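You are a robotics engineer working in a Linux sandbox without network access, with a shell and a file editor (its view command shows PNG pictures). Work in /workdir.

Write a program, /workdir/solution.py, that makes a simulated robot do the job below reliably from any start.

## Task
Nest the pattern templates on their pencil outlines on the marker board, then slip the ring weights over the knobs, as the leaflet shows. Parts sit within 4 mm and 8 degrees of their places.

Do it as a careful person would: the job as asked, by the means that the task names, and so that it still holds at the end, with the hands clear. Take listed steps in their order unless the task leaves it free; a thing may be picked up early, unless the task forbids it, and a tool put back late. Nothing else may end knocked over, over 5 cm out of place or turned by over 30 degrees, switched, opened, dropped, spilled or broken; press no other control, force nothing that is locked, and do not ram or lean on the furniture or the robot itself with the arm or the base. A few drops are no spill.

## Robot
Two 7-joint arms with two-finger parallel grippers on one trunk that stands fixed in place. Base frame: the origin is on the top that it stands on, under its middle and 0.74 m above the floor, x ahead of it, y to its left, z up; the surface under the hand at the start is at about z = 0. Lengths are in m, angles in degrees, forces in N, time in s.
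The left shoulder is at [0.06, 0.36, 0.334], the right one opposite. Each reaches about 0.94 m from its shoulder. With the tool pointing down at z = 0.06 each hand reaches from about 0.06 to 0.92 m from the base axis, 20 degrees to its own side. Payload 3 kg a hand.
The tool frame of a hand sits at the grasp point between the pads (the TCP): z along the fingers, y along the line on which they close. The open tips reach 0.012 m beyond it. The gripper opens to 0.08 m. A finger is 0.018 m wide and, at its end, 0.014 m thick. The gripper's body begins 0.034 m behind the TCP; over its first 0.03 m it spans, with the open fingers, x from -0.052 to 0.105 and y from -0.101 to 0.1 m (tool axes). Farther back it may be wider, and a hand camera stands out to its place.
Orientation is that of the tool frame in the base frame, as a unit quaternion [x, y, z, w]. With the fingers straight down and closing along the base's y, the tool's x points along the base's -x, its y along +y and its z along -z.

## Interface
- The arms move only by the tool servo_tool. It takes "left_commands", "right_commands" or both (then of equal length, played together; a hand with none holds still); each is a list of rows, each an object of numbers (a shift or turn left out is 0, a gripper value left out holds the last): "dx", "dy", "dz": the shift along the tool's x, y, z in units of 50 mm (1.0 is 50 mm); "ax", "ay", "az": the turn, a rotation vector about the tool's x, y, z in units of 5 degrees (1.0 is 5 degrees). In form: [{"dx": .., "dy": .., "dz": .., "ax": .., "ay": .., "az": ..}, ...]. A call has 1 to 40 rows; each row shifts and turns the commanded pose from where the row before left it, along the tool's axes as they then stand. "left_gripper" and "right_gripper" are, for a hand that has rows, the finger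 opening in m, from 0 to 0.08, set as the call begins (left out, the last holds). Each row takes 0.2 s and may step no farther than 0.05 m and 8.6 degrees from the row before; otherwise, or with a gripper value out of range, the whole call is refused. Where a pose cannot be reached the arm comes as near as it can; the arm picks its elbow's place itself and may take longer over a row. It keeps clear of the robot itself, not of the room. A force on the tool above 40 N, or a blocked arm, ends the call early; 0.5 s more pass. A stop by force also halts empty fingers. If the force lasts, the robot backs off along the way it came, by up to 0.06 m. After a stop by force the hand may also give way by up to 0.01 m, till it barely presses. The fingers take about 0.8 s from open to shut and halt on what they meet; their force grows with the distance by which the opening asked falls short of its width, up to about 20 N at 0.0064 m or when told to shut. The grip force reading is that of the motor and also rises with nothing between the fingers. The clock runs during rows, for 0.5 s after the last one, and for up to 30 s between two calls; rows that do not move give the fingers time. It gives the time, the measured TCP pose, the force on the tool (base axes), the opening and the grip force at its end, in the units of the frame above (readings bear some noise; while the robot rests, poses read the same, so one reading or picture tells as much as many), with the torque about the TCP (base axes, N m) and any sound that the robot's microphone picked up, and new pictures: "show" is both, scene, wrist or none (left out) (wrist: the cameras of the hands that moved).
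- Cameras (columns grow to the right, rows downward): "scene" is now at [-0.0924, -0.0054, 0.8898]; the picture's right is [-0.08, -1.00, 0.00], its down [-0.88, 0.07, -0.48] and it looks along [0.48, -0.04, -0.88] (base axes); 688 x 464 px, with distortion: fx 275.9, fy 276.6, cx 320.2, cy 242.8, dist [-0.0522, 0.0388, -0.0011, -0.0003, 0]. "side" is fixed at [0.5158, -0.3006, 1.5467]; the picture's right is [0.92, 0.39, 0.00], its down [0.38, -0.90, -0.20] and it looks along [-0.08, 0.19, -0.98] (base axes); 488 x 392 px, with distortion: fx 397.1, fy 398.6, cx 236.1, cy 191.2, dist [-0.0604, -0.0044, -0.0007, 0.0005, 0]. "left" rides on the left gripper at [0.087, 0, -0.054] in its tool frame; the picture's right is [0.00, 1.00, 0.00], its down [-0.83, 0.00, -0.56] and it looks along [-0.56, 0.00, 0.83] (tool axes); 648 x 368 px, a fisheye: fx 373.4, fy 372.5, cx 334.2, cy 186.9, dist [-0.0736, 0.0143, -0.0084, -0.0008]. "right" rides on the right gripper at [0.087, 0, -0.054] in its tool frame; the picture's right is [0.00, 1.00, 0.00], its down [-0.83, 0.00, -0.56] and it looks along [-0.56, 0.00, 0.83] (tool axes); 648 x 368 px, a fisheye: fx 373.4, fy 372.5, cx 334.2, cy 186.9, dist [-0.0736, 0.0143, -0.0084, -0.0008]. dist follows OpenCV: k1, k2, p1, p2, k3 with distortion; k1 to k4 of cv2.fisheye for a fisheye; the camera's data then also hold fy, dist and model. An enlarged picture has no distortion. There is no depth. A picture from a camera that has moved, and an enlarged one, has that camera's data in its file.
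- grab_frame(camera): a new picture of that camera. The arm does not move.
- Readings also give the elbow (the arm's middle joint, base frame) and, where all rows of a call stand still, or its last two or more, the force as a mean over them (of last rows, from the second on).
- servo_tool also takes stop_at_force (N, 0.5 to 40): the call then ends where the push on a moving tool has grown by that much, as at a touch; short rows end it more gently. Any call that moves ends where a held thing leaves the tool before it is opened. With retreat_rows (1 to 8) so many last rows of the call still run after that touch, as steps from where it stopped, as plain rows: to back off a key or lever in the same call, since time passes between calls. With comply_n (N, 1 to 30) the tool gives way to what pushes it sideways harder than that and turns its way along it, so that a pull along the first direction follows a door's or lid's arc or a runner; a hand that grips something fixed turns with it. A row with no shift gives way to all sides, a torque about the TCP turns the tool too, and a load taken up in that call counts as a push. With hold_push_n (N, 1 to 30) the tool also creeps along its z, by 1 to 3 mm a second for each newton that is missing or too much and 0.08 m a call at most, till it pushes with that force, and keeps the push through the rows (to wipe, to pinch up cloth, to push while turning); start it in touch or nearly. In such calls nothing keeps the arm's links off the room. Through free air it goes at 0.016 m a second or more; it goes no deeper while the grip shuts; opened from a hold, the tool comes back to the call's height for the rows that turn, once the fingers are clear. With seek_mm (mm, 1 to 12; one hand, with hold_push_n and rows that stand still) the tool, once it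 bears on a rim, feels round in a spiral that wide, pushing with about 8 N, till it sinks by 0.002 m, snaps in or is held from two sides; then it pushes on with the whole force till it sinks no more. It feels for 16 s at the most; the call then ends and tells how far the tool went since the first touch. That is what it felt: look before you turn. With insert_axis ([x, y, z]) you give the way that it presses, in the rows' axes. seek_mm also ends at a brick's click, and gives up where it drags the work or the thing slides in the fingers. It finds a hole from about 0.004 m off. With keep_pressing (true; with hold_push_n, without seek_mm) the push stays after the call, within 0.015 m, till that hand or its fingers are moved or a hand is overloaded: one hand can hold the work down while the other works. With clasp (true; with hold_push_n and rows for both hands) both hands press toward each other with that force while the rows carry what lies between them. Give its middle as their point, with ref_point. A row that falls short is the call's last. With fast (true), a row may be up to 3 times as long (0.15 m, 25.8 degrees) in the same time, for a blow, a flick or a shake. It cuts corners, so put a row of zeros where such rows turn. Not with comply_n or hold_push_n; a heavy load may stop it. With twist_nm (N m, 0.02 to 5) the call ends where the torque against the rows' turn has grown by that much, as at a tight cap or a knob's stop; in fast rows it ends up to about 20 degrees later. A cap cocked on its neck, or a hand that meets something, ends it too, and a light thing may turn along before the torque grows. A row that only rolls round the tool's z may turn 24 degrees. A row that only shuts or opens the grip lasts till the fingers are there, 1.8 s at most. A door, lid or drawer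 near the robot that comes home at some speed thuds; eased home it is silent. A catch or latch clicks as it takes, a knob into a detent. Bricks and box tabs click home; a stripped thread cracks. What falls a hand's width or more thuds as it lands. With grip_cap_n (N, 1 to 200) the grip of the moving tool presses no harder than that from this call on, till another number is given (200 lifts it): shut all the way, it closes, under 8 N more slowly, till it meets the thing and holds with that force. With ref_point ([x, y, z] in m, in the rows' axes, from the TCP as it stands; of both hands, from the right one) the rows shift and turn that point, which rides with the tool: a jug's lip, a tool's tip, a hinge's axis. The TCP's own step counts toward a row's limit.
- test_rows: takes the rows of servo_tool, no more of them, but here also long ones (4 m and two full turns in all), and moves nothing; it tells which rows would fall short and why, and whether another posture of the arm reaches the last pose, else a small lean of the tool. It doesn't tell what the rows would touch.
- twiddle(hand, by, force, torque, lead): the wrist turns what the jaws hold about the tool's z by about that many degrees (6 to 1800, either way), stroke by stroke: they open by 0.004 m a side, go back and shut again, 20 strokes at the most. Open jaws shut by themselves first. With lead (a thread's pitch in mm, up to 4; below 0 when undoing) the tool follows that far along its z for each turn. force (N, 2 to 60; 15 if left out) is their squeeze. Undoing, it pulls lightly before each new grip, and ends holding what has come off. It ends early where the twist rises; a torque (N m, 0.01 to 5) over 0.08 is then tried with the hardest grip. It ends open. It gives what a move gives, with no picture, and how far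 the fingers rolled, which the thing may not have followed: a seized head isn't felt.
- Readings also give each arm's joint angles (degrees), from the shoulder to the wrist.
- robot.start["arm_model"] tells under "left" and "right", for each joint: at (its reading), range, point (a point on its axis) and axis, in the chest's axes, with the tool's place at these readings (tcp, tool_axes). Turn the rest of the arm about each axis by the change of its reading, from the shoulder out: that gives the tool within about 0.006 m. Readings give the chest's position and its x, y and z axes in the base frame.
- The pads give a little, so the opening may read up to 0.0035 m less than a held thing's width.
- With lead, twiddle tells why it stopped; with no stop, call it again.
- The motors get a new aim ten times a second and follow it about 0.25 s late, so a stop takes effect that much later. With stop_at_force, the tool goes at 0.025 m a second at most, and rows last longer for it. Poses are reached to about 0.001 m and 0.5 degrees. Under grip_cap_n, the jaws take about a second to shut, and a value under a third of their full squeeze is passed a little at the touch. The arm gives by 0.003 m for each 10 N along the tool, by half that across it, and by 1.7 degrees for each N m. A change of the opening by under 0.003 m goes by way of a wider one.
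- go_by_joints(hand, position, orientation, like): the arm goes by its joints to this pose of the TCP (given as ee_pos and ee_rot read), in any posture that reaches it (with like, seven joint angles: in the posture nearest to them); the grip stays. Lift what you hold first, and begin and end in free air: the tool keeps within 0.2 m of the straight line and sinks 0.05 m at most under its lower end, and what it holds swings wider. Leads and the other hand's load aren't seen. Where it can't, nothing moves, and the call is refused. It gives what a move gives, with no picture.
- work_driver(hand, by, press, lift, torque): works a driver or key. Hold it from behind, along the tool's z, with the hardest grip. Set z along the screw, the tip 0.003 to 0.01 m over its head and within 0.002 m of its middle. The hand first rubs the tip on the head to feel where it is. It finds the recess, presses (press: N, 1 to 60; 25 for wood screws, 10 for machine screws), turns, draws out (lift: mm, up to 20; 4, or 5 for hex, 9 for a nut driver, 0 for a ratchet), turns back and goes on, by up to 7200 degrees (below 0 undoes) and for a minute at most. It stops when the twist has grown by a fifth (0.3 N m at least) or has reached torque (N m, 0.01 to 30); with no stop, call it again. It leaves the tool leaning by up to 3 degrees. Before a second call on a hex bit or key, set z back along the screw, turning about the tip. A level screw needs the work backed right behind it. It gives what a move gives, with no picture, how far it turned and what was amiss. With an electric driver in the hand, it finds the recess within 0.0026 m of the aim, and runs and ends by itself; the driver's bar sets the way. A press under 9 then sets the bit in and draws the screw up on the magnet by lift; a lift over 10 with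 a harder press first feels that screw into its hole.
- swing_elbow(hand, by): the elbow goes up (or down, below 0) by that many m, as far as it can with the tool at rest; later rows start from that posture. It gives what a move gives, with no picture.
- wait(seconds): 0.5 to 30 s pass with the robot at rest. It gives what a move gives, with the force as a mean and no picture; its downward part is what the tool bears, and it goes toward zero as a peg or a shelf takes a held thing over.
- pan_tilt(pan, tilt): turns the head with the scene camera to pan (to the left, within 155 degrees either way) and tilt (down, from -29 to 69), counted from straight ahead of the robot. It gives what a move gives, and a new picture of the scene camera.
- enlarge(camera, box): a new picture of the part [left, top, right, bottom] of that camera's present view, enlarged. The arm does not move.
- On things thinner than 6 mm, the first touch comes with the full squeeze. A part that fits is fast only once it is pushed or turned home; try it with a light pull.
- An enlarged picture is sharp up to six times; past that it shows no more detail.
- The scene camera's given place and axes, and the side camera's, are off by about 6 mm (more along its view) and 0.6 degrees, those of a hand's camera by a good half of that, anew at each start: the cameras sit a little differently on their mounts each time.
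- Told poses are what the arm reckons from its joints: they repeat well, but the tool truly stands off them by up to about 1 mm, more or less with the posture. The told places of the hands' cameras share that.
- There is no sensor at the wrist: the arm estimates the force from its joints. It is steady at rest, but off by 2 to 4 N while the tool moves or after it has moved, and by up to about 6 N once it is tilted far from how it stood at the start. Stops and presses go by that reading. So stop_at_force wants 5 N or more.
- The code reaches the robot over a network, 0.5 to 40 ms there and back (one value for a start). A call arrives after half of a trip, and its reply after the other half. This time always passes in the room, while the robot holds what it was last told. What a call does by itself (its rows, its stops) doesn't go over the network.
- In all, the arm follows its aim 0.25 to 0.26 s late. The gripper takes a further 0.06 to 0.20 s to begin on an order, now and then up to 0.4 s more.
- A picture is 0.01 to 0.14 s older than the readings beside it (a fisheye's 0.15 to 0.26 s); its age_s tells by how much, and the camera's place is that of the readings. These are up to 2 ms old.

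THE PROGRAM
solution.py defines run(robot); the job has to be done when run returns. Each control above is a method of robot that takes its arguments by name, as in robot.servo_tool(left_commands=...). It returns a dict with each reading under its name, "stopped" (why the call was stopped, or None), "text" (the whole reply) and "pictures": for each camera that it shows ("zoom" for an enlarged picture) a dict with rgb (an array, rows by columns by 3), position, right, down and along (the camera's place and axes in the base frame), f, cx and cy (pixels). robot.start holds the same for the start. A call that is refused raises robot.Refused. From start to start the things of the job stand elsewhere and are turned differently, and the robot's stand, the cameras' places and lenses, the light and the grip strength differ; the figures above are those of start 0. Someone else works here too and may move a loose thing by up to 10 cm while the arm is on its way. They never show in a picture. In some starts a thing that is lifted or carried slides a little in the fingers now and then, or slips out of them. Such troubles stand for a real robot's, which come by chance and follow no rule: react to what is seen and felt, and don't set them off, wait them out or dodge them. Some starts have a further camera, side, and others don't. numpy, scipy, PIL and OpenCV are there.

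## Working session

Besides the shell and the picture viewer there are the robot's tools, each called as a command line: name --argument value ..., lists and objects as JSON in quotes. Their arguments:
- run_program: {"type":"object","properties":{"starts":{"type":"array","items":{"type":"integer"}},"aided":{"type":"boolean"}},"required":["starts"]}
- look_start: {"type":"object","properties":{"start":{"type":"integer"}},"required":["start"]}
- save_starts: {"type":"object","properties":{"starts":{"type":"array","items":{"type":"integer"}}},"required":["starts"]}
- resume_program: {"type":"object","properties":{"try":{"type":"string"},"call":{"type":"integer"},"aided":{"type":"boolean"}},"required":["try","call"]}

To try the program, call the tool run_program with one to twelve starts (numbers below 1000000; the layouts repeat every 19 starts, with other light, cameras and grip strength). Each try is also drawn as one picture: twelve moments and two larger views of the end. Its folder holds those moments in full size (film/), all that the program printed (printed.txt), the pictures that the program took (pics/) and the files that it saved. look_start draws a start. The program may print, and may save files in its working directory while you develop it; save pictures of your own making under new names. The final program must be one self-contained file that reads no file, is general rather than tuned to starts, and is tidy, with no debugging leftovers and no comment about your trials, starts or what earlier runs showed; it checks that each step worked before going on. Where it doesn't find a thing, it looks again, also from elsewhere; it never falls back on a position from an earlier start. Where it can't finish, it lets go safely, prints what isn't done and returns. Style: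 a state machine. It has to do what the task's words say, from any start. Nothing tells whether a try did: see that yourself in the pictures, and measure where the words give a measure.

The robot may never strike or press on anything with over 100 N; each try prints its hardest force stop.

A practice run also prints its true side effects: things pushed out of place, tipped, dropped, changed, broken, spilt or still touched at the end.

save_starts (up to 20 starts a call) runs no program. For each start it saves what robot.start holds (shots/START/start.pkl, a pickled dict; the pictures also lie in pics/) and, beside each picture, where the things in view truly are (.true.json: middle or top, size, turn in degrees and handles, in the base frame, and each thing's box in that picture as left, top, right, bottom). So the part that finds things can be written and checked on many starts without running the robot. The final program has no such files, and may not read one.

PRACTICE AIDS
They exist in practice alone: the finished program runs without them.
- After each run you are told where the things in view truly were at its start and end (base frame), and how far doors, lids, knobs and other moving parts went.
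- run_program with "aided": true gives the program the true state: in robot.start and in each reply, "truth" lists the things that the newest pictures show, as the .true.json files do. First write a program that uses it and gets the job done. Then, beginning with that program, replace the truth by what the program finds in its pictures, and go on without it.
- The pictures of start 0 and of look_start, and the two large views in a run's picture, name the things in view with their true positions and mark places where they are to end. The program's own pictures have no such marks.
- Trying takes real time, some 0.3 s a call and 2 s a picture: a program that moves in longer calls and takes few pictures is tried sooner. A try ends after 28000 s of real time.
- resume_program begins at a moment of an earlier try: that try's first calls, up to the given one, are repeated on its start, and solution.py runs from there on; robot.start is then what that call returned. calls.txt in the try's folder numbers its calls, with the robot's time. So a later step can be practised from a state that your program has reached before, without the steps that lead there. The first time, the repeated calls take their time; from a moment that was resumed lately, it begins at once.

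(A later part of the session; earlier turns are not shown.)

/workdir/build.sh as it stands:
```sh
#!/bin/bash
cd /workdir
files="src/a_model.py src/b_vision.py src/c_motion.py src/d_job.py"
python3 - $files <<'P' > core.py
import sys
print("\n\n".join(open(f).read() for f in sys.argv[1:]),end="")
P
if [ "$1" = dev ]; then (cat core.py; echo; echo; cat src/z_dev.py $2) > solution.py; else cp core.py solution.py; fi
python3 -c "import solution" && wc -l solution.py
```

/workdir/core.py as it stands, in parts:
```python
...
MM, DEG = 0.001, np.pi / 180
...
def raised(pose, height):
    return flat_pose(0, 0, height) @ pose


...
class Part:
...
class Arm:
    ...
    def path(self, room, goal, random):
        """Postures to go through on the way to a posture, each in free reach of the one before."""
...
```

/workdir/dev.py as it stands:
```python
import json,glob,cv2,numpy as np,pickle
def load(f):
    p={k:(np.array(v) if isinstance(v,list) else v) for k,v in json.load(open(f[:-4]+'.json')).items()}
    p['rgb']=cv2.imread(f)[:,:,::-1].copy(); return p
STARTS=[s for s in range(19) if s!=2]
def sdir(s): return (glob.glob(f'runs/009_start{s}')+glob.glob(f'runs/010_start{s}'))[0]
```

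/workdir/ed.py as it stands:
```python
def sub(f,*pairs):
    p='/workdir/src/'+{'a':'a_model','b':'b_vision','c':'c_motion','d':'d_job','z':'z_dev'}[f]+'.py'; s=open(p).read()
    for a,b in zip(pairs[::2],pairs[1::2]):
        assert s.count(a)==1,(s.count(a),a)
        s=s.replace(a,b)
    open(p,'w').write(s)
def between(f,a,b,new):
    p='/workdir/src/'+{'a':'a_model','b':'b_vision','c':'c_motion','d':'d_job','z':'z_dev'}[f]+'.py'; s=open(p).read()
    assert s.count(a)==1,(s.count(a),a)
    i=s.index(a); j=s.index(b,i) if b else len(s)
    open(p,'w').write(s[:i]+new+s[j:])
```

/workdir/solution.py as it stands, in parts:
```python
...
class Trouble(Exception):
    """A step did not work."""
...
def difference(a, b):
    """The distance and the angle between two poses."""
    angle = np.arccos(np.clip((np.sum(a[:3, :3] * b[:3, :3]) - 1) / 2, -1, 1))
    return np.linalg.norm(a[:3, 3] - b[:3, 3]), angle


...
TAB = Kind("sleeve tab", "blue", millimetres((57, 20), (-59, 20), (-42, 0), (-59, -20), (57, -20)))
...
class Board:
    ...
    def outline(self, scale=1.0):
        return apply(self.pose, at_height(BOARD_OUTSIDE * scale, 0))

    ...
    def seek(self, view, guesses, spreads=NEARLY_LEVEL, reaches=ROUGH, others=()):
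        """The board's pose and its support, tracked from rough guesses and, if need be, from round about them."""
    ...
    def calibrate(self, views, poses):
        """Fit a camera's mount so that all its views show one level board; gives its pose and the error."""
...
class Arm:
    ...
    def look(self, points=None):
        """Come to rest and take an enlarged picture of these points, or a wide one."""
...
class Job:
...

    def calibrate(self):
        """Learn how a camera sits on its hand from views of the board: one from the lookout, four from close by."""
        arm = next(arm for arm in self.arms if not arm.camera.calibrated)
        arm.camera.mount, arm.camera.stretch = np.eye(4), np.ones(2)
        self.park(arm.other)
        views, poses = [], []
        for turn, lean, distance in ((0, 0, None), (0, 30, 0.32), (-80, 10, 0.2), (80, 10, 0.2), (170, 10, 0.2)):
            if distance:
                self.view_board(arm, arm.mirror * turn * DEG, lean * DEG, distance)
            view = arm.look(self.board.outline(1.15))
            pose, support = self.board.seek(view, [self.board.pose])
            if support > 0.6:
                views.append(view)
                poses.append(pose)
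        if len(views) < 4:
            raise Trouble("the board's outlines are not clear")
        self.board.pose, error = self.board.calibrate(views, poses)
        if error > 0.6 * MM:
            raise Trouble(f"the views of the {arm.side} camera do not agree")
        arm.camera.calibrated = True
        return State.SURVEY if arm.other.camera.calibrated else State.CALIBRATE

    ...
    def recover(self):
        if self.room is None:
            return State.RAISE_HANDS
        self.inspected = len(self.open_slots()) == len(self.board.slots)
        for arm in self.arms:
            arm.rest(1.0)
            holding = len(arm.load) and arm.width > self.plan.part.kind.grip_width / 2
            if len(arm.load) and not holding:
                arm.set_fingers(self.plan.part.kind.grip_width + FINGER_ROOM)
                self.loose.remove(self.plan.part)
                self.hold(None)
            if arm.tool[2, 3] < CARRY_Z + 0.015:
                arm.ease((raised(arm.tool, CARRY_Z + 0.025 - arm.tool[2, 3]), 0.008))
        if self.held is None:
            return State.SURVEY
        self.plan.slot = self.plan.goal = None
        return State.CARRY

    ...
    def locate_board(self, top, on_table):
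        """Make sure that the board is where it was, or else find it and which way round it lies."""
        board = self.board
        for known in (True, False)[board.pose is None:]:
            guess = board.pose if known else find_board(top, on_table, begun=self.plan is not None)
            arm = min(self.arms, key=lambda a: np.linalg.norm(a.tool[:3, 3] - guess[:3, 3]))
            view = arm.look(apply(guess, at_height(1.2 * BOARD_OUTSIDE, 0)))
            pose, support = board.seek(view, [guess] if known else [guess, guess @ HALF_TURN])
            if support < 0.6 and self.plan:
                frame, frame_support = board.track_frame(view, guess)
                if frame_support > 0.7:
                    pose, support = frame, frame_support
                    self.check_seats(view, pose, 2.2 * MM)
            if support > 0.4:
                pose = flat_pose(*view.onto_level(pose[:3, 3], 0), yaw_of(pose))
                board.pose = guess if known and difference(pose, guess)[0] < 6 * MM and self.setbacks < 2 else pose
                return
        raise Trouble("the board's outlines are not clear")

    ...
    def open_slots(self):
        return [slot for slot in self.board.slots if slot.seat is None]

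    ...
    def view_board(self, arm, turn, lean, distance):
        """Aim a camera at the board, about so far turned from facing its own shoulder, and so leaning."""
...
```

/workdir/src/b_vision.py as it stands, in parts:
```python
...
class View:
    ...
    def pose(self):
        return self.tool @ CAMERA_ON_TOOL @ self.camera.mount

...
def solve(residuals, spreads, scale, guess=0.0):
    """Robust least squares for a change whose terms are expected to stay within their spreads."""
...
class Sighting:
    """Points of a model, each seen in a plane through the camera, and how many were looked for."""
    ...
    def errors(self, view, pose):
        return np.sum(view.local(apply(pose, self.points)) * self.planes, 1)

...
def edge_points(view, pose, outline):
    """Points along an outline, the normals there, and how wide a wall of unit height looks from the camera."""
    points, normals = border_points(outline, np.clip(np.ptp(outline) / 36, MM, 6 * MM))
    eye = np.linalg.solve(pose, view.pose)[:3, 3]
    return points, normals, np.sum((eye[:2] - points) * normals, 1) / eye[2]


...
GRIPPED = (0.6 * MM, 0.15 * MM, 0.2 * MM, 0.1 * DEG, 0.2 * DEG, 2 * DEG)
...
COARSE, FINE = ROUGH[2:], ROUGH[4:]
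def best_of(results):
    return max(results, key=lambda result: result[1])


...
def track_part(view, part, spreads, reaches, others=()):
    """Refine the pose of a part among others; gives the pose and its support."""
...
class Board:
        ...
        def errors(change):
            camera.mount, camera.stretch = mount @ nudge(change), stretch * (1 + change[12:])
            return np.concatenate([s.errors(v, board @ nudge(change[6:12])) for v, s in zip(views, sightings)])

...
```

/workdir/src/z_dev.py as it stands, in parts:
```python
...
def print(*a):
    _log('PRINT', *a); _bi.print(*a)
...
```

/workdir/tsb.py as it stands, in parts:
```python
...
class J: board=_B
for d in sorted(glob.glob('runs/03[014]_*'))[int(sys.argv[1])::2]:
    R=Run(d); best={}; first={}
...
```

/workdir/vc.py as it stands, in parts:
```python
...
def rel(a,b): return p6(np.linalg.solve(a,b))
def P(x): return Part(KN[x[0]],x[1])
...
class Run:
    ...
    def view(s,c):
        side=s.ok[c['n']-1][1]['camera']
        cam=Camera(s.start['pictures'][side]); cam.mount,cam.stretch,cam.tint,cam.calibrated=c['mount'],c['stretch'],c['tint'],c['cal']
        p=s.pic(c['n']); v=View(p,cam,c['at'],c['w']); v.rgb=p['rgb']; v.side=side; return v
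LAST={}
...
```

View /tmp/a.png

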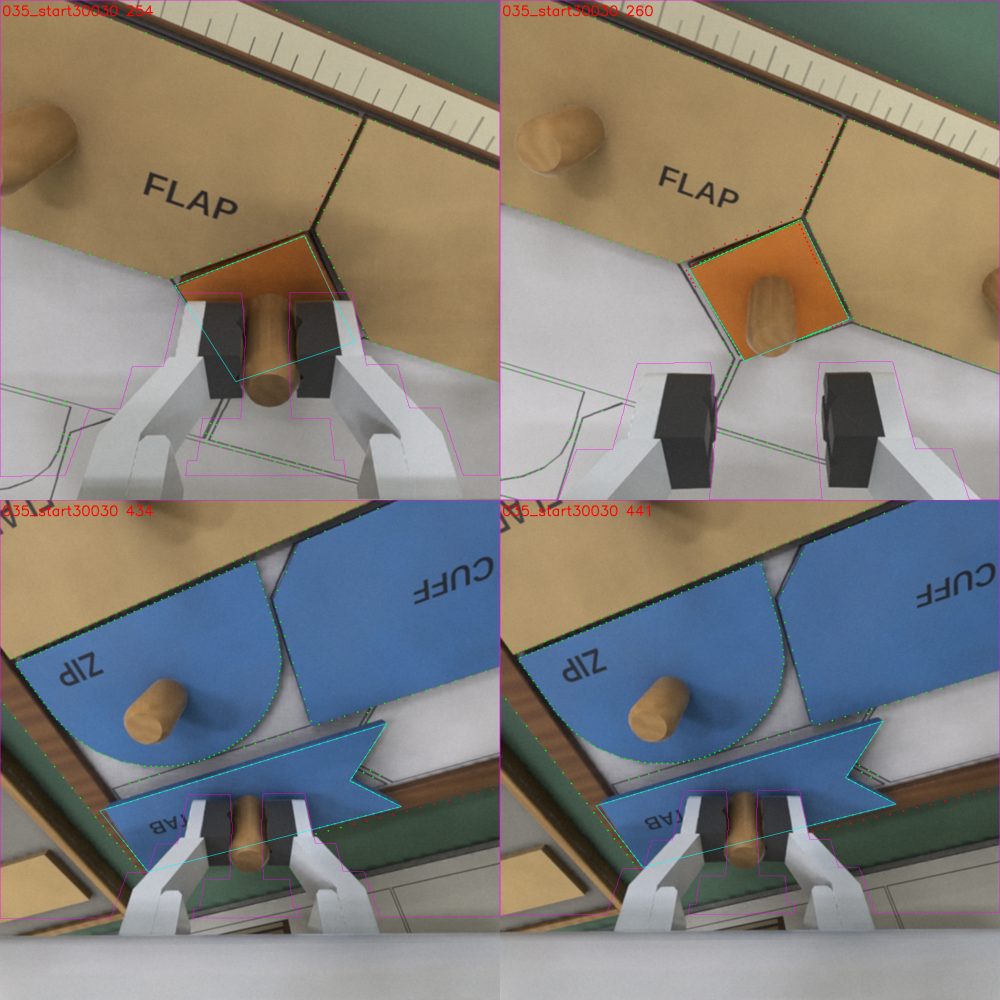

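```bash
cd /workdir && sed -n 277,306p src/b_vision.py; sed -n 391,412p src/b_vision.py; cat > /tmp/t.py <<'E'
import sys; sys.path.insert(0,'/workdir')
from vc import *
FREE=(3*MM,3*MM,5*MM,0.3*DEG,0.3*DEG,5*DEG)
for name in ('035_30030','034_30030','035_30019','035_30049','035_30052'):
    R=Run(name); seen=set()
    for c in R.cases:
        if c['what']=='part' and c['args'][1]==GRIPPED and c['args'][0][0] in('pocket flap','sleeve tab','placket','cuff','zip guard') and c['at'][2]>0.07:
            v=R.view(c); part=P(c['args'][0])
            best=best_of(track_part(v,Part(part.kind,raised(part.pose,dz*MM)),FREE,FINE) for dz in (0,-2,2,4))
            print(name,c['n'],v.side,part.kind.name,round(c['args'][-1],2),round(best[1],2),((best[0]-part.pose)[:3,3]@v.tool[:3,:3]*1000),rel(part.pose,best[0])[3:])
E
python3 /tmp/t.py
```

```text
def sight_rim(view, pose, outline, height, colour, reach, plates=(), ignore=()):
    """Find the silhouette of a frame or tray: the foot of the walls in view, the top of the others."""
    points, normals, walls = edge_points(view, pose, outline)
    scan = Scan(view, pose, np.c_[points, height * (walls < 0)], normals, reach, ignore)
    like = likeness(colour, scan.smooth)
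    return scan.sighting(scan.contrast(walls < 0) * inward(like) * (1 - 0.6 * inward(like, -6)), 0.07, plates)


def sight_part(view, pose, part, reach, plates, ignore):
    """Find a part's edges: its shade darkens where its top face ends, its hue changes at its silhouette."""
    kind = part.kind
    points, normals, walls = edge_points(view, pose @ part.pose, kind.outline)
    top, rim = (Scan(view, pose, apply(part.pose, np.c_[points, kind.thickness * up]), normals @ part.pose[:2, :2].T,
                     reach, ignore) for up in (np.ones(len(points)), walls < 0))
    within = (top.offsets < -MM) & top.seen & (likeness(kind.colour, top.smooth) > 0.5)
    if not within.any():
        return top.sighting(0.0 * within, 1, plates)
    paint = np.median(top.smooth[within], 0)
    spread = np.array([0.2, 0.03, 0]) * abs(paint[0]) + (0.12, 0.07, 0.8 if kind.colour == "orange" else 0.5)
    face = ramp(np.linalg.norm((top.smooth - paint) / spread, axis=-1), 1.3, 0.7)
    top_hue, rim_hue = (ramp(np.linalg.norm(((scan.smooth - paint) / spread)[..., :2], axis=-1), 1.5, 0.7)
                        for scan in (top, rim))
    if kind.colour == "black":
        rim_hue = np.maximum(rim_hue, ramp(rim.smooth[..., 2] - paint[2], 0.4, 0.1))
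    rim_hue[behind(view, rim.world, plates)] *= 0.3
    wide_wall = ramp(walls * kind.thickness / top.step, 3, 8)[:, None]
    response = (np.maximum(-top.slope[..., 2], 0) * (1 - wide_wall * (1 - inward(top_hue, -4)))
                + 0.7 * rim.contrast(False) * inward(rim_hue) * (1 - 0.5 * inward(rim_hue, -6)))
    return top.sighting(response * np.minimum(inward(face), inward(face, round(2.5 * MM / top.step))), 0.04, plates)

def seek_part(view, part, spreads, others=()):
    """Find a part that is too far off to be tracked: the best of many guesses are varied again and again."""
    kind, pivot, random = part.kind, pivot_of(view, part, spreads), np.random.default_rng(0)
    points, normals = border_points(kind.outline[::1 + len(kind.outline) // 20], np.ptp(kind.outline) / 14)
    results = []
    for breadth in (0.4, 0.7, 1.0, 1.5):
        changes = random.normal(0, spreads, (1500, 6)) * breadth
        for band in millimetres(4, 3, 2.5, 2, 1.5, 1):
            poses = part.pose @ pivot @ nudge(changes) @ np.linalg.inv(pivot)
            hidden = (np.linalg.inv(poses) @ view.pose[:, 3])[:, :2] @ normals.T < np.sum(points * normals, 1)
            inner, seen = view.sample(apply(poses, at_height(points - band * normals, kind.thickness)))
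            outer, also_seen = view.sample(apply(poses, at_height(points + band * normals, 0))
                                           + kind.thickness * hidden[..., None] * poses[:, None, :3, 2])
            edge = ramp(np.linalg.norm((inner - outer) * (1, 2, 0.5), axis=-1), 0.05, 0.25)
            scores = np.where(seen & also_seen, likeness(kind.colour, inner) * edge, 0.4).mean(1)
            order = np.argsort(0.003 * np.sum((changes / spreads) ** 2, 1) - scores)
            scatter = np.minimum(0.6 * band / np.repeat([1, min(kind.radius, 0.04)], 3), np.array(spreads) / 2)
            changes = np.repeat(changes[order[:30]], 30, 0) + random.normal(0, scatter, (900, 6))
        pose, support = track_part(view, Part(kind, poses[order[0]]), spreads, FINE, others)
        results.append((pose, support - 0.03 * breadth))
    return best_of(results)

035_30030 102 right pocket flap 0.72 0.97 [-0.26  0.78  0.49] [-0.02 -0.05 -0.49]
035_30030 124 left pocket flap 0.93 0.92 [-0.16  0.04  0.27] [-0.06 -0.04  0.02]
035_30030 339 right pocket flap 0.73 1.0 [-0.42  0.78  0.51] [ 0.01  0.04 -0.14]
035_30030 360 left pocket flap 0.85 0.85 [-0.01 -0.04  0.28] [-0.03 -0.02  0.12]
035_30030 382 right zip guard 0.85 1.0 [-0.47  0.5   0.55] [ 0.04 -0.   -0.08]
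035_30030 402 right cuff 0.0 0.29 [ 2.07 -0.65 -0.59] [-0.    0.    3.94]
035_30030 406 right cuff 1.0 1.0 [-0.16  0.4   0.64] [-0.02  0.01  0.1 ]
035_30030 426 right sleeve tab 0.61 0.97 [-0.12  1.53  0.13] [-0.12 -0.13 -0.28]
035_30030 431 right sleeve tab 0.85 0.86 [ 0.23  0.3  -0.09] [ 0.07  0.06 -0.7 ]
035_30030 438 right sleeve tab 0.85 0.88 [-0.39  0.47  0.12] [ 0.05  0.03 -0.6 ]
035_30030 468 right sleeve tab 0.79 0.98 [-0.35  0.88  0.66] [-0.02  0.02 -0.04]
035_30030 495 right placket 1.0 1.0 [-0.21  0.11  0.3 ] [-0.12 -0.    0.12]
034_30030 102 right pocket flap 0.96 0.96 [-0.57  0.45  0.35] [-0.04 -0.06  0.11]
034_30030 121 right pocket flap 1.0 1.0 [-0.56  0.25  0.11] [ 0.02 -0.1   0.04]
034_30030 145 left pocket flap 0.94 0.94 [-0.51  0.12  0.08] [-0.07 -0.06  0.13]
034_30030 295 right pocket flap 0.98 1.0 [-0.18  0.2   0.66] [-0.01  0.06 -0.17]
034_30030 316 left pocket flap 0.87 0.87 [-0.14 -0.09  0.18] [-0.01 -0.04  0.01]
034_30030 337 right zip guard 1.0 1.0 [-0.32 -0.12  0.41] [ 0.02  0.02 -0.07]
034_30030 358 right cuff 0.0 0.27 [ 0.21 -1.12  2.33] [ 0.   -0.01  3.86]
034_30030 362 right cuff 1.0 1.0 [-0.12  0.3   0.44] [-0.    0.01  0.11]
034_30030 388 right sleeve tab 0.78 0.97 [-0.53  0.99  0.09] [-0.12 -0.13 -0.36]
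034_30030 393 right sleeve tab 0.88 0.97 [0.11 0.84 0.17] [-0.11 -0.13 -0.04]
034_30030 398 right sleeve tab 0.95 0.97 [ 0.09  0.23 -0.09] [ 0.03 -0.   -0.57]
034_30030 426 right sleeve tab 0.98 0.98 [-0.24  0.41  0.28] [-0.05  0.05 -0.17]
034_30030 446 right placket 1.0 1.0 [-0.24  0.07  0.06] [-0.09  0.05  0.03]
034_30030 518 right placket 0.93 0.95 [ 0.17 -0.    0.14] [-0.07  0.1  -0.24]
035_30019 104 right pocket flap 1.0 1.0 [-0.52  0.24  0.56] [ 0.08  0.03 -0.05]
035_30019 126 left pocket flap 0.9 1.0 [0.04 0.78 0.08] [ 0.    0.   -0.04]
035_30019 216 left pocket flap 0.75 0.93 [-0.53  0.68  0.68] [0.01 0.01 0.08]
035_30019 282 left pocket flap 1.0 0.98 [-0.32  0.57  0.16] [-0.04 -0.01  0.01]
035_30019 306 right pocket flap 0.79 0.89 [-0.43  0.26  0.82] [ 0.   -0.01  0.16]
035_30019 332 left zip guard 0.87 0.91 [ 0.46  0.69 -0.28] [-0.    0.    0.12]
035_30019 352 left cuff 0.85 0.97 [-0.05  0.56  0.33] [ 0.03 -0.    0.47]
035_30019 385 right sleeve tab 0.98 0.98 [-0.17 -0.26 -0.06] [0.01 0.02 0.08]
035_30019 404 right placket 0.81 0.81 [-0.35  0.06  0.17] [ 0.02 -0.01  0.24]
035_30049 102 right pocket flap 1.0 1.0 [-0.42  0.11  0.35] [-0.15 -0.13 -0.31]
035_30049 124 left pocket flap 0.94 0.94 [-0.36  0.19  0.16] [-0.07 -0.01  0.12]
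035_30049 217 right pocket flap 0.97 0.98 [-0.26  0.32  0.63] [0.01 0.05 0.46]
035_30049 238 left pocket flap 0.89 0.89 [-0.44  0.01  0.59] [-0.02  0.02  0.11]
035_30049 262 right zip guard 1.0 1.0 [-0.36  0.2   0.61] [-0.01  0.01  0.02]
035_30049 284 right cuff 0.69 0.91 [-0.97  0.53  2.13] [-0.01  0.   -2.23]
035_30049 291 right cuff 0.89 0.92 [ 0.17  0.35 -0.02] [-0.01  0.01 -5.2 ]
035_30049 315 right sleeve tab 0.59 0.97 [-0.32  1.04  0.49] [-0.11 -0.13 -0.37]
035_30049 334 right placket 1.0 1.0 [-0.55  0.01  0.62] [-0.1   0.02 -0.06]
035_30049 402 left placket 0.96 0.97 [-0.43 -0.22  0.21] [-0.13  0.03  0.02]
035_30052 105 right pocket flap 0.99 0.99 [-0.04 -0.01  0.15] [-0.15 -0.06  0.01]
035_30052 130 left pocket flap 0.97 0.98 [-0.23 -0.03  0.21] [-0.09 -0.02 -0.01]
035_30052 217 right pocket flap 1.0 1.0 [-0.35  0.28  0.43] [0.   0.02 0.01]
035_30052 238 left pocket flap 0.86 0.86 [-0.01 -0.11  0.29] [0.03 0.01 0.02]
035_30052 260 right zip guard 1.0 1.0 [-0.53 -0.06  0.31] [-0.03  0.02  0.07]
035_30052 279 right cuff 0.99 0.99 [-0.31  0.08  0.44] [-0.05  0.01 -0.01]
035_30052 299 right sleeve tab 0.85 0.87 [-0.6   0.47 -0.03] [-0.09  0.07  0.17]
035_30052 318 right placket 1.0 1.0 [ 0.04 -0.02  0.35] [-0.12  0.04  0.04]
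```

```bash
cd /workdir && cat > tyo.py <<'E'
from vc import *
FREE=(3*MM,3*MM,5*MM,0.3*DEG,0.3*DEG,5*DEG)
res=[]
for d in sorted(glob.glob('runs/03[0145]_*'))[int(sys.argv[1])::2]:
    R=Run(d); fresh=False
    for c in R.cases:
        if c['state']=='APPROACH': fresh=True
        if fresh and c['what']=='part' and c['args'][1]==GRIPPED:
            fresh=False
            if c['args'][0][0] not in('pocket flap','sleeve tab','placket','cuff','zip guard'): continue
            v=R.view(c); part=P(c['args'][0])
            best=best_of(track_part(v,Part(part.kind,raised(part.pose,dz*MM)),FREE,FINE) for dz in (0,-1))
            res.append((d[5:],v.side,part.kind.name,c['args'][-1],best[1],(best[0]-part.pose)[:3,3]@v.tool[:3,:3]*1000,(part.pose[:3,:3].T@v.tool[:3,1])[:2]))
pickle.dump(res,open(f'/tmp/tyo{sys.argv[1]}.pkl','wb'))
E
(python3 tyo.py 0 & python3 tyo.py 1; wait); cat > /tmp/t.py <<'E'
import pickle,numpy as np
np.set_printoptions(precision=2,suppress=True,linewidth=170)
res=[r for i in(0,1) for r in pickle.load(open(f'/tmp/tyo{i}.pkl','rb')) if r[4]>.8 and abs(r[5][2])<1.5]
cams=sorted({r[:2] for r in res}); kinds=sorted({r[2] for r in res})
A=np.zeros((len(res),len(cams)+2*len(kinds))); b=np.array([r[5][1] for r in res])
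for i,r in enumerate(res):
    A[i,cams.index(r[:2])]=1; k=len(cams)+2*kinds.index(r[2]); A[i,k:k+2]=r[6]
x=np.linalg.solve(A.T@A+0.1*np.eye(A.shape[1]),A.T@b)
print(len(res),'resid',np.std(A@x-b))
for i,k in enumerate(kinds): print(k,x[len(cams)+2*i:][:2])
for p in('030','031','034','035'):
    v=np.array([x[i] for i,c in enumerate(cams) if c[0][:3]==p]); print(p,v.mean().round(2),v.std().round(2),v)
print([(c,round(float(x[i]),2)) for i,c in enumerate(cams) if c[0][-5:] in('30019','30030')])
E
python3 /tmp/t.py
```

```text
372 resid 0.13944903702324377
cuff [0.1  0.04]
placket [0.12 0.24]
pocket flap [-0.   -0.01]
sleeve tab [-0.56  0.24]
zip guard [0.13 0.05]
030 0.17 0.08 [0.14 0.22 0.05 0.07 0.27 0.11 0.21 0.19 0.3  0.04 0.15 0.17 0.19 0.19 0.17 0.07 0.26 0.29 0.05 0.22 0.06 0.19 0.22 0.19]
031 0.1 0.11 [ 0.17  0.01  0.17  0.16  0.11  0.18  0.11  0.21 -0.04  0.2   0.13  0.03 -0.13  0.2   0.01  0.16  0.2   0.15  0.1  -0.02 -0.09 -0.02  0.06  0.34]
034 0.13 0.11 [ 0.02  0.22  0.16  0.23 -0.07  0.13  0.15  0.38  0.11  0.12  0.14  0.04 -0.15  0.09  0.29  0.16  0.13  0.26  0.06  0.22  0.23  0.12  0.12  0.03]
035 0.17 0.21 [ 0.68  0.17 -0.    0.63 -0.03  0.52  0.01  0.33  0.03  0.26  0.03  0.21  0.11  0.18 -0.06  0.11  0.18  0.35 -0.01  0.28  0.    0.06  0.03 -0.02]
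[(('031_start30019', 'left'), 0.01), (('031_start30019', 'right'), 0.16), (('034_start30030', 'left'), 0.02), (('034_start30030', 'right'), 0.22), (('035_start30019', 'left'), 0.68), (('035_start30019', 'right'), 0.17), (('035_start30030', 'left'), -0.0), (('035_start30030', 'right'), 0.63)]
```

```bash
cd /workdir && grep -n "^TAB\|^PLACKET\|^CUFF\|^ZIP\|^FLAP\|^VENT\|^DIAMOND" -A2 src/a_model.py | cut -c1-140; grep -n "leaflet's steps" -A16 src/a_model.py; python3 - <<'E'
import json,glob
seen=set()
for f in glob.glob('/workdir/shots/10/pics/*.true.json'):
    for t in json.load(open(f))['things']:
        if t['name'] not in seen and ('tab' in t['name'] or 'plack' in t['name']): seen.add(t['name']); print(t)
import pickle,numpy as np
np.set_printoptions(precision=2,suppress=True,linewidth=170)
res=[r for i in(0,1) for r in pickle.load(open(f'/tmp/tyo{i}.pkl','rb')) if r[4]>.8 and abs(r[5][2])<1.5]
cam={}
for r in res:
    if r[2] in('pocket flap','cuff','zip guard'): cam.setdefault(r[:2],[]).append(r[5][1])
for k in('sleeve tab','placket'):
    print(k,sorted((int(np.degrees(np.arctan2(r[6][1],r[6][0]))%360),round(float(r[5][1]-np.mean(cam[r[:2]])),2)) for r in res if r[2]==k and r[:2] in cam))
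E
```

```text
151:FLAP = Kind("pocket flap", "tan", millimetres(
152-    (67.5, 29.5), (-67.5, 29.5), (-67.5, -1.3), (-38, -29.5), (38, -29.5), (67.5, -1.3)))
153:PLACKET = Kind("placket", "tan", millimetres((-85, 20), (-85, -20), (68, -20), (85, 0), (68, 20)))
154:VENT = Kind("vent gusset", "orange", millimetres((9, 26), (-18, 0), (9, -26)), grip_width=10 * MM, slack=8 * MM)
155:DIAMOND = Kind("diamond gusset", "orange", circle(27 * MM, 4), symmetry=4, slack=8 * MM)
156:CUFF = Kind("cuff", "blue", millimetres((90, 30), (-90, 30), (-90, -18), (-78, -30), (78, -30), (90, -18)))
157:TAB = Kind("sleeve tab", "blue", millimetres((57, 20), (-59, 20), (-42, 0), (-59, -20), (57, -20)))
158:ZIP = Kind("zip guard", "blue", millimetres(*(circle(1)[:13] * (45, 38) - (0, 8)), (-45, -30), (45, -30)))
159-RING = Kind("ring weight", "black", circle(20.6 * MM, 80), 42 * MM, 14 * MM, 14 * MM, symmetry=36, slack=0.0)
160-KINDS = {"tan": (FLAP, PLACKET), "orange": (VENT, DIAMOND), "blue": (CUFF, TAB, ZIP), "black": (RING,)}
167:# The leaflet's steps: kind, x and y of the knob in mm and turn in degrees, the board's ruler at -y.
168-LEAFLET_STEPS = (
169-    ((FLAP, -68.5, -82.5, 180), (FLAP, 68.5, -82.5, 180)),
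170-    ((VENT, -127, -52, 180), (VENT, 127, -52, 0), (DIAMOND, 0, -52, 0)),
171-    ((FLAP, -68.5, -21.5, 0), (FLAP, 68.5, -21.5, 0)),
172-    ((ZIP, 91, 40, 0), (CUFF, -46, 40, 0)),
173-    ((TAB, 79, 92, 0), (PLACKET, -51, 92, 0)),
174-    ((RING, -68.5, -82.5, 0), (RING, 68.5, -82.5, 0), (RING, -68.5, -21.5, 0), (RING, 68.5, -21.5, 0),
175-     (RING, -46, 40, 0)),
176-)
177-
178-
179-@dataclass(eq=False)
180-class Part:
181-    kind: Kind
182-    pose: np.ndarray
183-    certainty: float = 1.0
{'name': 'placket template', 'centre': [0.457, -0.368, 0.021], 'size': [0.17, 0.04, 0.03], 'yaw': -90.0, 'tilt': 0, 'foot_top_z': [0.006, 0.036], 'box': [275, 204, 305, 252]}
{'name': 'sleeve tab template', 'centre': [0.457, -0.522, 0.021], 'size': [0.116, 0.04, 0.03], 'yaw': -90.0, 'tilt': 0, 'foot_top_z': [0.006, 0.036], 'box': [298, 253, 324, 289]}
sleeve tab [(130, 0.69), (130, 0.72), (149, 0.61), (149, 0.71), (159, 0.75), (159, 0.8), (159, 0.83), (159, 0.84), (159, 0.91), (160, 0.72), (160, 0.9), (160, 0.94), (170, 0.6), (179, 0.73), (179, 0.83), (180, 0.87), (189, 0.54), (189, 0.71), (190, 0.6), (190, 0.62), (190, 0.63), (190, 0.65), (190, 0.69), (190, 0.73), (199, 0.4), (199, 0.42), (200, 0.4), (200, 0.58), (200, 0.72), (209, 0.19), (209, 0.22), (209, 0.24), (209, 0.3), (210, 0.27), (210, 0.39), (289, -0.61), (290, -0.66), (290, -0.31), (319, -0.3), (320, 0.53), (329, -0.51), (340, -0.59), (340, -0.54), (340, -0.39), (340, -0.36), (349, -0.09), (350, -0.44), (359, -0.71)]
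placket [(19, -0.19), (40, 0.05), (40, 0.06), (129, 0.55), (129, 0.89), (150, 0.04), (179, -0.34), (179, -0.32), (179, -0.24), (179, -0.21), (179, -0.16), (179, -0.14), (179, -0.13), (179, -0.12), (179, -0.11), (179, -0.08), (179, -0.08), (179, -0.04), (179, 0.01), (179, 0.14), (180, -0.58), (180, -0.24), (180, -0.21), (180, -0.2), (180, -0.15), (180, -0.13), (180, -0.12), (180, -0.1), (180, -0.03), (189, 0.03), (190, 0.35), (209, -0.24), (209, -0.14), (209, -0.06), (210, -0.29), (210, -0.21), (210, 0.21), (219, -0.25), (219, -0.08), (219, 0.05), (220, -0.21), (220, -0.03), (229, -0.49), (229, -0.4), (229, -0.15), (229, -0.09), (230, -0.27), (230, -0.21), (329, -0.02), (359, 0.03)]
```

```bash
cd /workdir && cat > /tmp/t.py <<'E'
import sys; sys.path.insert(0,'/workdir')
from vc import *
import collections
FREE=(3*MM,3*MM,5*MM,0.3*DEG,0.3*DEG,5*DEG)
acc=collections.defaultdict(list)
for d in sorted(glob.glob('runs/03[014]_*')):
    R=Run(d); fresh=False
    for c in R.cases:
        if c['state']=='APPROACH': fresh=True
        if fresh and c['what']=='part' and c['args'][1]==GRIPPED:
            fresh=False
            if c['args'][0][0] not in('sleeve tab','placket'): continue
            v=R.view(c); part=P(c['args'][0])
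            p,s=track_part(v,part,FREE,FINE)
            if s<.8: continue
            S=LAST['s']; q=LAST['p']; e=S.errors(v,q)
            pts,nrm,_=edge_points(v,q,part.kind.outline)
            n=nrm[np.argmin(np.linalg.norm(S.points[:,None,:2]-pts,axis=2),1)]
            S2=Sighting(S.points+np.c_[n,0*e]*1e-4,S.planes,0); g=(S2.errors(v,q)-e)/1e-4
            for x,nn,ee,gg in zip(S.points,n,e,g):
                key=(part.kind.name,tuple(np.round(nn,1)+0.0),int(abs(x[1])*1000//7) if abs(nn[0])>.1 else int(x[0]*1000//45))
                acc[key].append(-ee/gg*1000)
for k in sorted(acc): print(k[0],np.array(k[1]),k[2],len(acc[k]),np.median(acc[k]).round(2))
E
python3 /tmp/t.py
```

```text
placket [-1.  0.] 0 63 0.06
placket [-1.  0.] 1 120 0.07
placket [-1.  0.] 2 57 0.05
placket [ 0. -1.] -2 277 0.08
placket [ 0. -1.] -1 335 -0.16
placket [ 0. -1.] 0 314 -0.18
placket [ 0. -1.] 1 176 -0.03
placket [0. 1.] -2 184 -0.14
placket [0. 1.] -1 78 -0.12
placket [0. 1.] 0 135 -0.11
placket [0. 1.] 1 175 -0.13
placket [ 0.8 -0.6] 0 70 0.16
placket [ 0.8 -0.6] 1 69 0.14
placket [ 0.8 -0.6] 2 68 0.1
placket [0.8 0.6] 0 70 -0.04
placket [0.8 0.6] 1 69 -0.1
placket [0.8 0.6] 2 70 -0.15
sleeve tab [-0.8 -0.6] 0 77 0.28
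sleeve tab [-0.8 -0.6] 1 81 0.19
sleeve tab [-0.8 -0.6] 2 32 0.1
sleeve tab [-0.8  0.6] 0 91 0.02
sleeve tab [-0.8  0.6] 1 94 0.0
sleeve tab [-0.8  0.6] 2 58 -0.04
sleeve tab [ 0. -1.] -2 92 -0.06
sleeve tab [ 0. -1.] -1 380 -0.09
sleeve tab [ 0. -1.] 0 433 -0.12
sleeve tab [ 0. -1.] 1 148 0.07
sleeve tab [0. 1.] -2 100 -0.22
sleeve tab [0. 1.] -1 177 -0.1
sleeve tab [0. 1.] 0 227 -0.1
sleeve tab [0. 1.] 1 116 -0.16
sleeve tab [1. 0.] 0 140 0.06
sleeve tab [1. 0.] 1 140 0.04
sleeve tab [1. 0.] 2 134 0.03
```

```bash
cd /workdir && cat > /tmp/e.py <<'E'
import sys; sys.path.insert(0,'/workdir')
from ed import *
sub('a','(57, 20), (-59, 20), (-42, 0), (-59, -20), (57, -20)','(56.4, 20), (-59.6, 20), (-42.6, 0), (-59.6, -20), (56.4, -20)','(TAB, 79, 92, 0)','(TAB, 79.6, 92, 0)')
between('d','    def calibrate(self):','        self.board.pose, error =','''    def calibrate(self):
        """Learn how a camera sits on its hand from views of the board from four sides."""
        arm = next(arm for arm in self.arms if not arm.camera.calibrated)
        arm.camera.mount, arm.camera.stretch = np.eye(4), np.ones(2)
        views, poses = [], []
        for turn, lean, distance in ((0, 30, 0.32), (-80, 10, 0.2), (80, 10, 0.2), (170, 10, 0.2)):
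            self.view_board(arm, arm.mirror * turn * DEG, lean * DEG, distance)
            views.append(arm.look(self.board.outline(1.15)))
            pose, support = self.board.seek(views[-1], [self.board.pose])
            if support < 0.5:
                raise Trouble("the board's outlines are not clear")
            poses.append(pose)
''')
sub('d','        arm.camera.calibrated = True\n','        arm.camera.calibrated = self.inspected = True\n',
'self.inspected = len(self.open_slots()) == len(self.board.slots)','self.inspected &= len(self.open_slots()) == len(self.board.slots)',
'''                board.pose = guess if known and difference(pose, guess)[0] < 6 * MM and self.setbacks < 2 else pose
''','''                if not known or difference(pose, guess)[0] > 12 * MM or self.setbacks > 2:
                    board.pose, self.inspected = pose, False
''',
'''"""Make sure that the board is where it was, or else find it and which way round it lies."""''',
'''"""Make sure that the board is where it was, or else find it; a pose taken from afar wants a closer look."""''')
E
python3 /tmp/e.py && ./build.sh dev && python3 tidy.py | head -3 | cut -c1-200; ./build.sh >/dev/null; diff keep/solution_final.py solution.py; ./build.sh dev
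```

```text
2145 solution.py
['slack: float = 20 * MM  # How much lower it may hang once it slides or tips in the fingers.', "# The leaflet's steps: kind, x and y of the knob in mm and turn in degrees, the board's ruler at -y.", 
157c157
< TAB = Kind("sleeve tab", "blue", millimetres((57, 20), (-59, 20), (-42, 0), (-59, -20), (57, -20)))
---
> TAB = Kind("sleeve tab", "blue", millimetres((56.4, 20), (-59.6, 20), (-42.6, 0), (-59.6, -20), (56.4, -20)))
173c173
<     ((TAB, 79, 92, 0), (PLACKET, -51, 92, 0)),
---
>     ((TAB, 79.6, 92, 0), (PLACKET, -51, 92, 0)),
751c751
<     def seek(self, view, guesses):
---
>     def seek(self, view, guesses, spreads=NEARLY_LEVEL, reaches=ROUGH, others=()):
755,756c755,756
<             best = best_of([best, self.track(view, flat_pose(*shift) @ guess, NEARLY_LEVEL, ROUGH)])
<             if best[1] > 0.7:
---
>             best = best_of([best, self.track(view, flat_pose(*shift) @ guess, spreads, reaches, others)])
>             if best[1] > 0.8:
1435a1436
>         """Learn how a camera sits on its hand from views of the board from four sides."""
1449c1450
<         arm.camera.calibrated = True
---
>         arm.camera.calibrated = self.inspected = True
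1610c1611
<         """Bring the part over its place by sight and lower it; it is lifted again if it does not go in."""
---
>         """Bring the part over its place by sight and lower it; if it does not go in, lift it and look more closely."""
1618a1620,1621
>             if attempt:
>                 aim = self.sight_load(doubtful=False) @ np.linalg.inv(self.held)
1662c1665
<         self.inspected = len(self.open_slots()) == len(self.board.slots)
---
>         self.inspected &= len(self.open_slots()) == len(self.board.slots)
1697c1700
<         """Make sure that the board is where it was, or else find it and which way round it lies."""
---
>         """Make sure that the board is where it was, or else find it; a pose taken from afar wants a closer look."""
1711c1714,1715
<                 board.pose = guess if known and difference(pose, guess)[0] < 6 * MM and self.setbacks < 2 else pose
---
>                 if not known or difference(pose, guess)[0] > 12 * MM or self.setbacks > 2:
>                     board.pose, self.inspected = pose, False
1812,1813c1816,1817
<             pose, support = best_of([(pose, support), self.board.track(view, pose, STEADY, COARSE, others)])
<         if support < 0.4 or difference(pose, self.board.pose)[0] > 8 * MM:
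---
>             pose, support = best_of([(pose, support), self.board.seek(view, [pose], STEADY, COARSE, others)])
>         if support < 0.45 + 0.2 * ramp(difference(pose, self.board.pose)[0], 2 * MM, 8 * MM):
2145 solution.py
```

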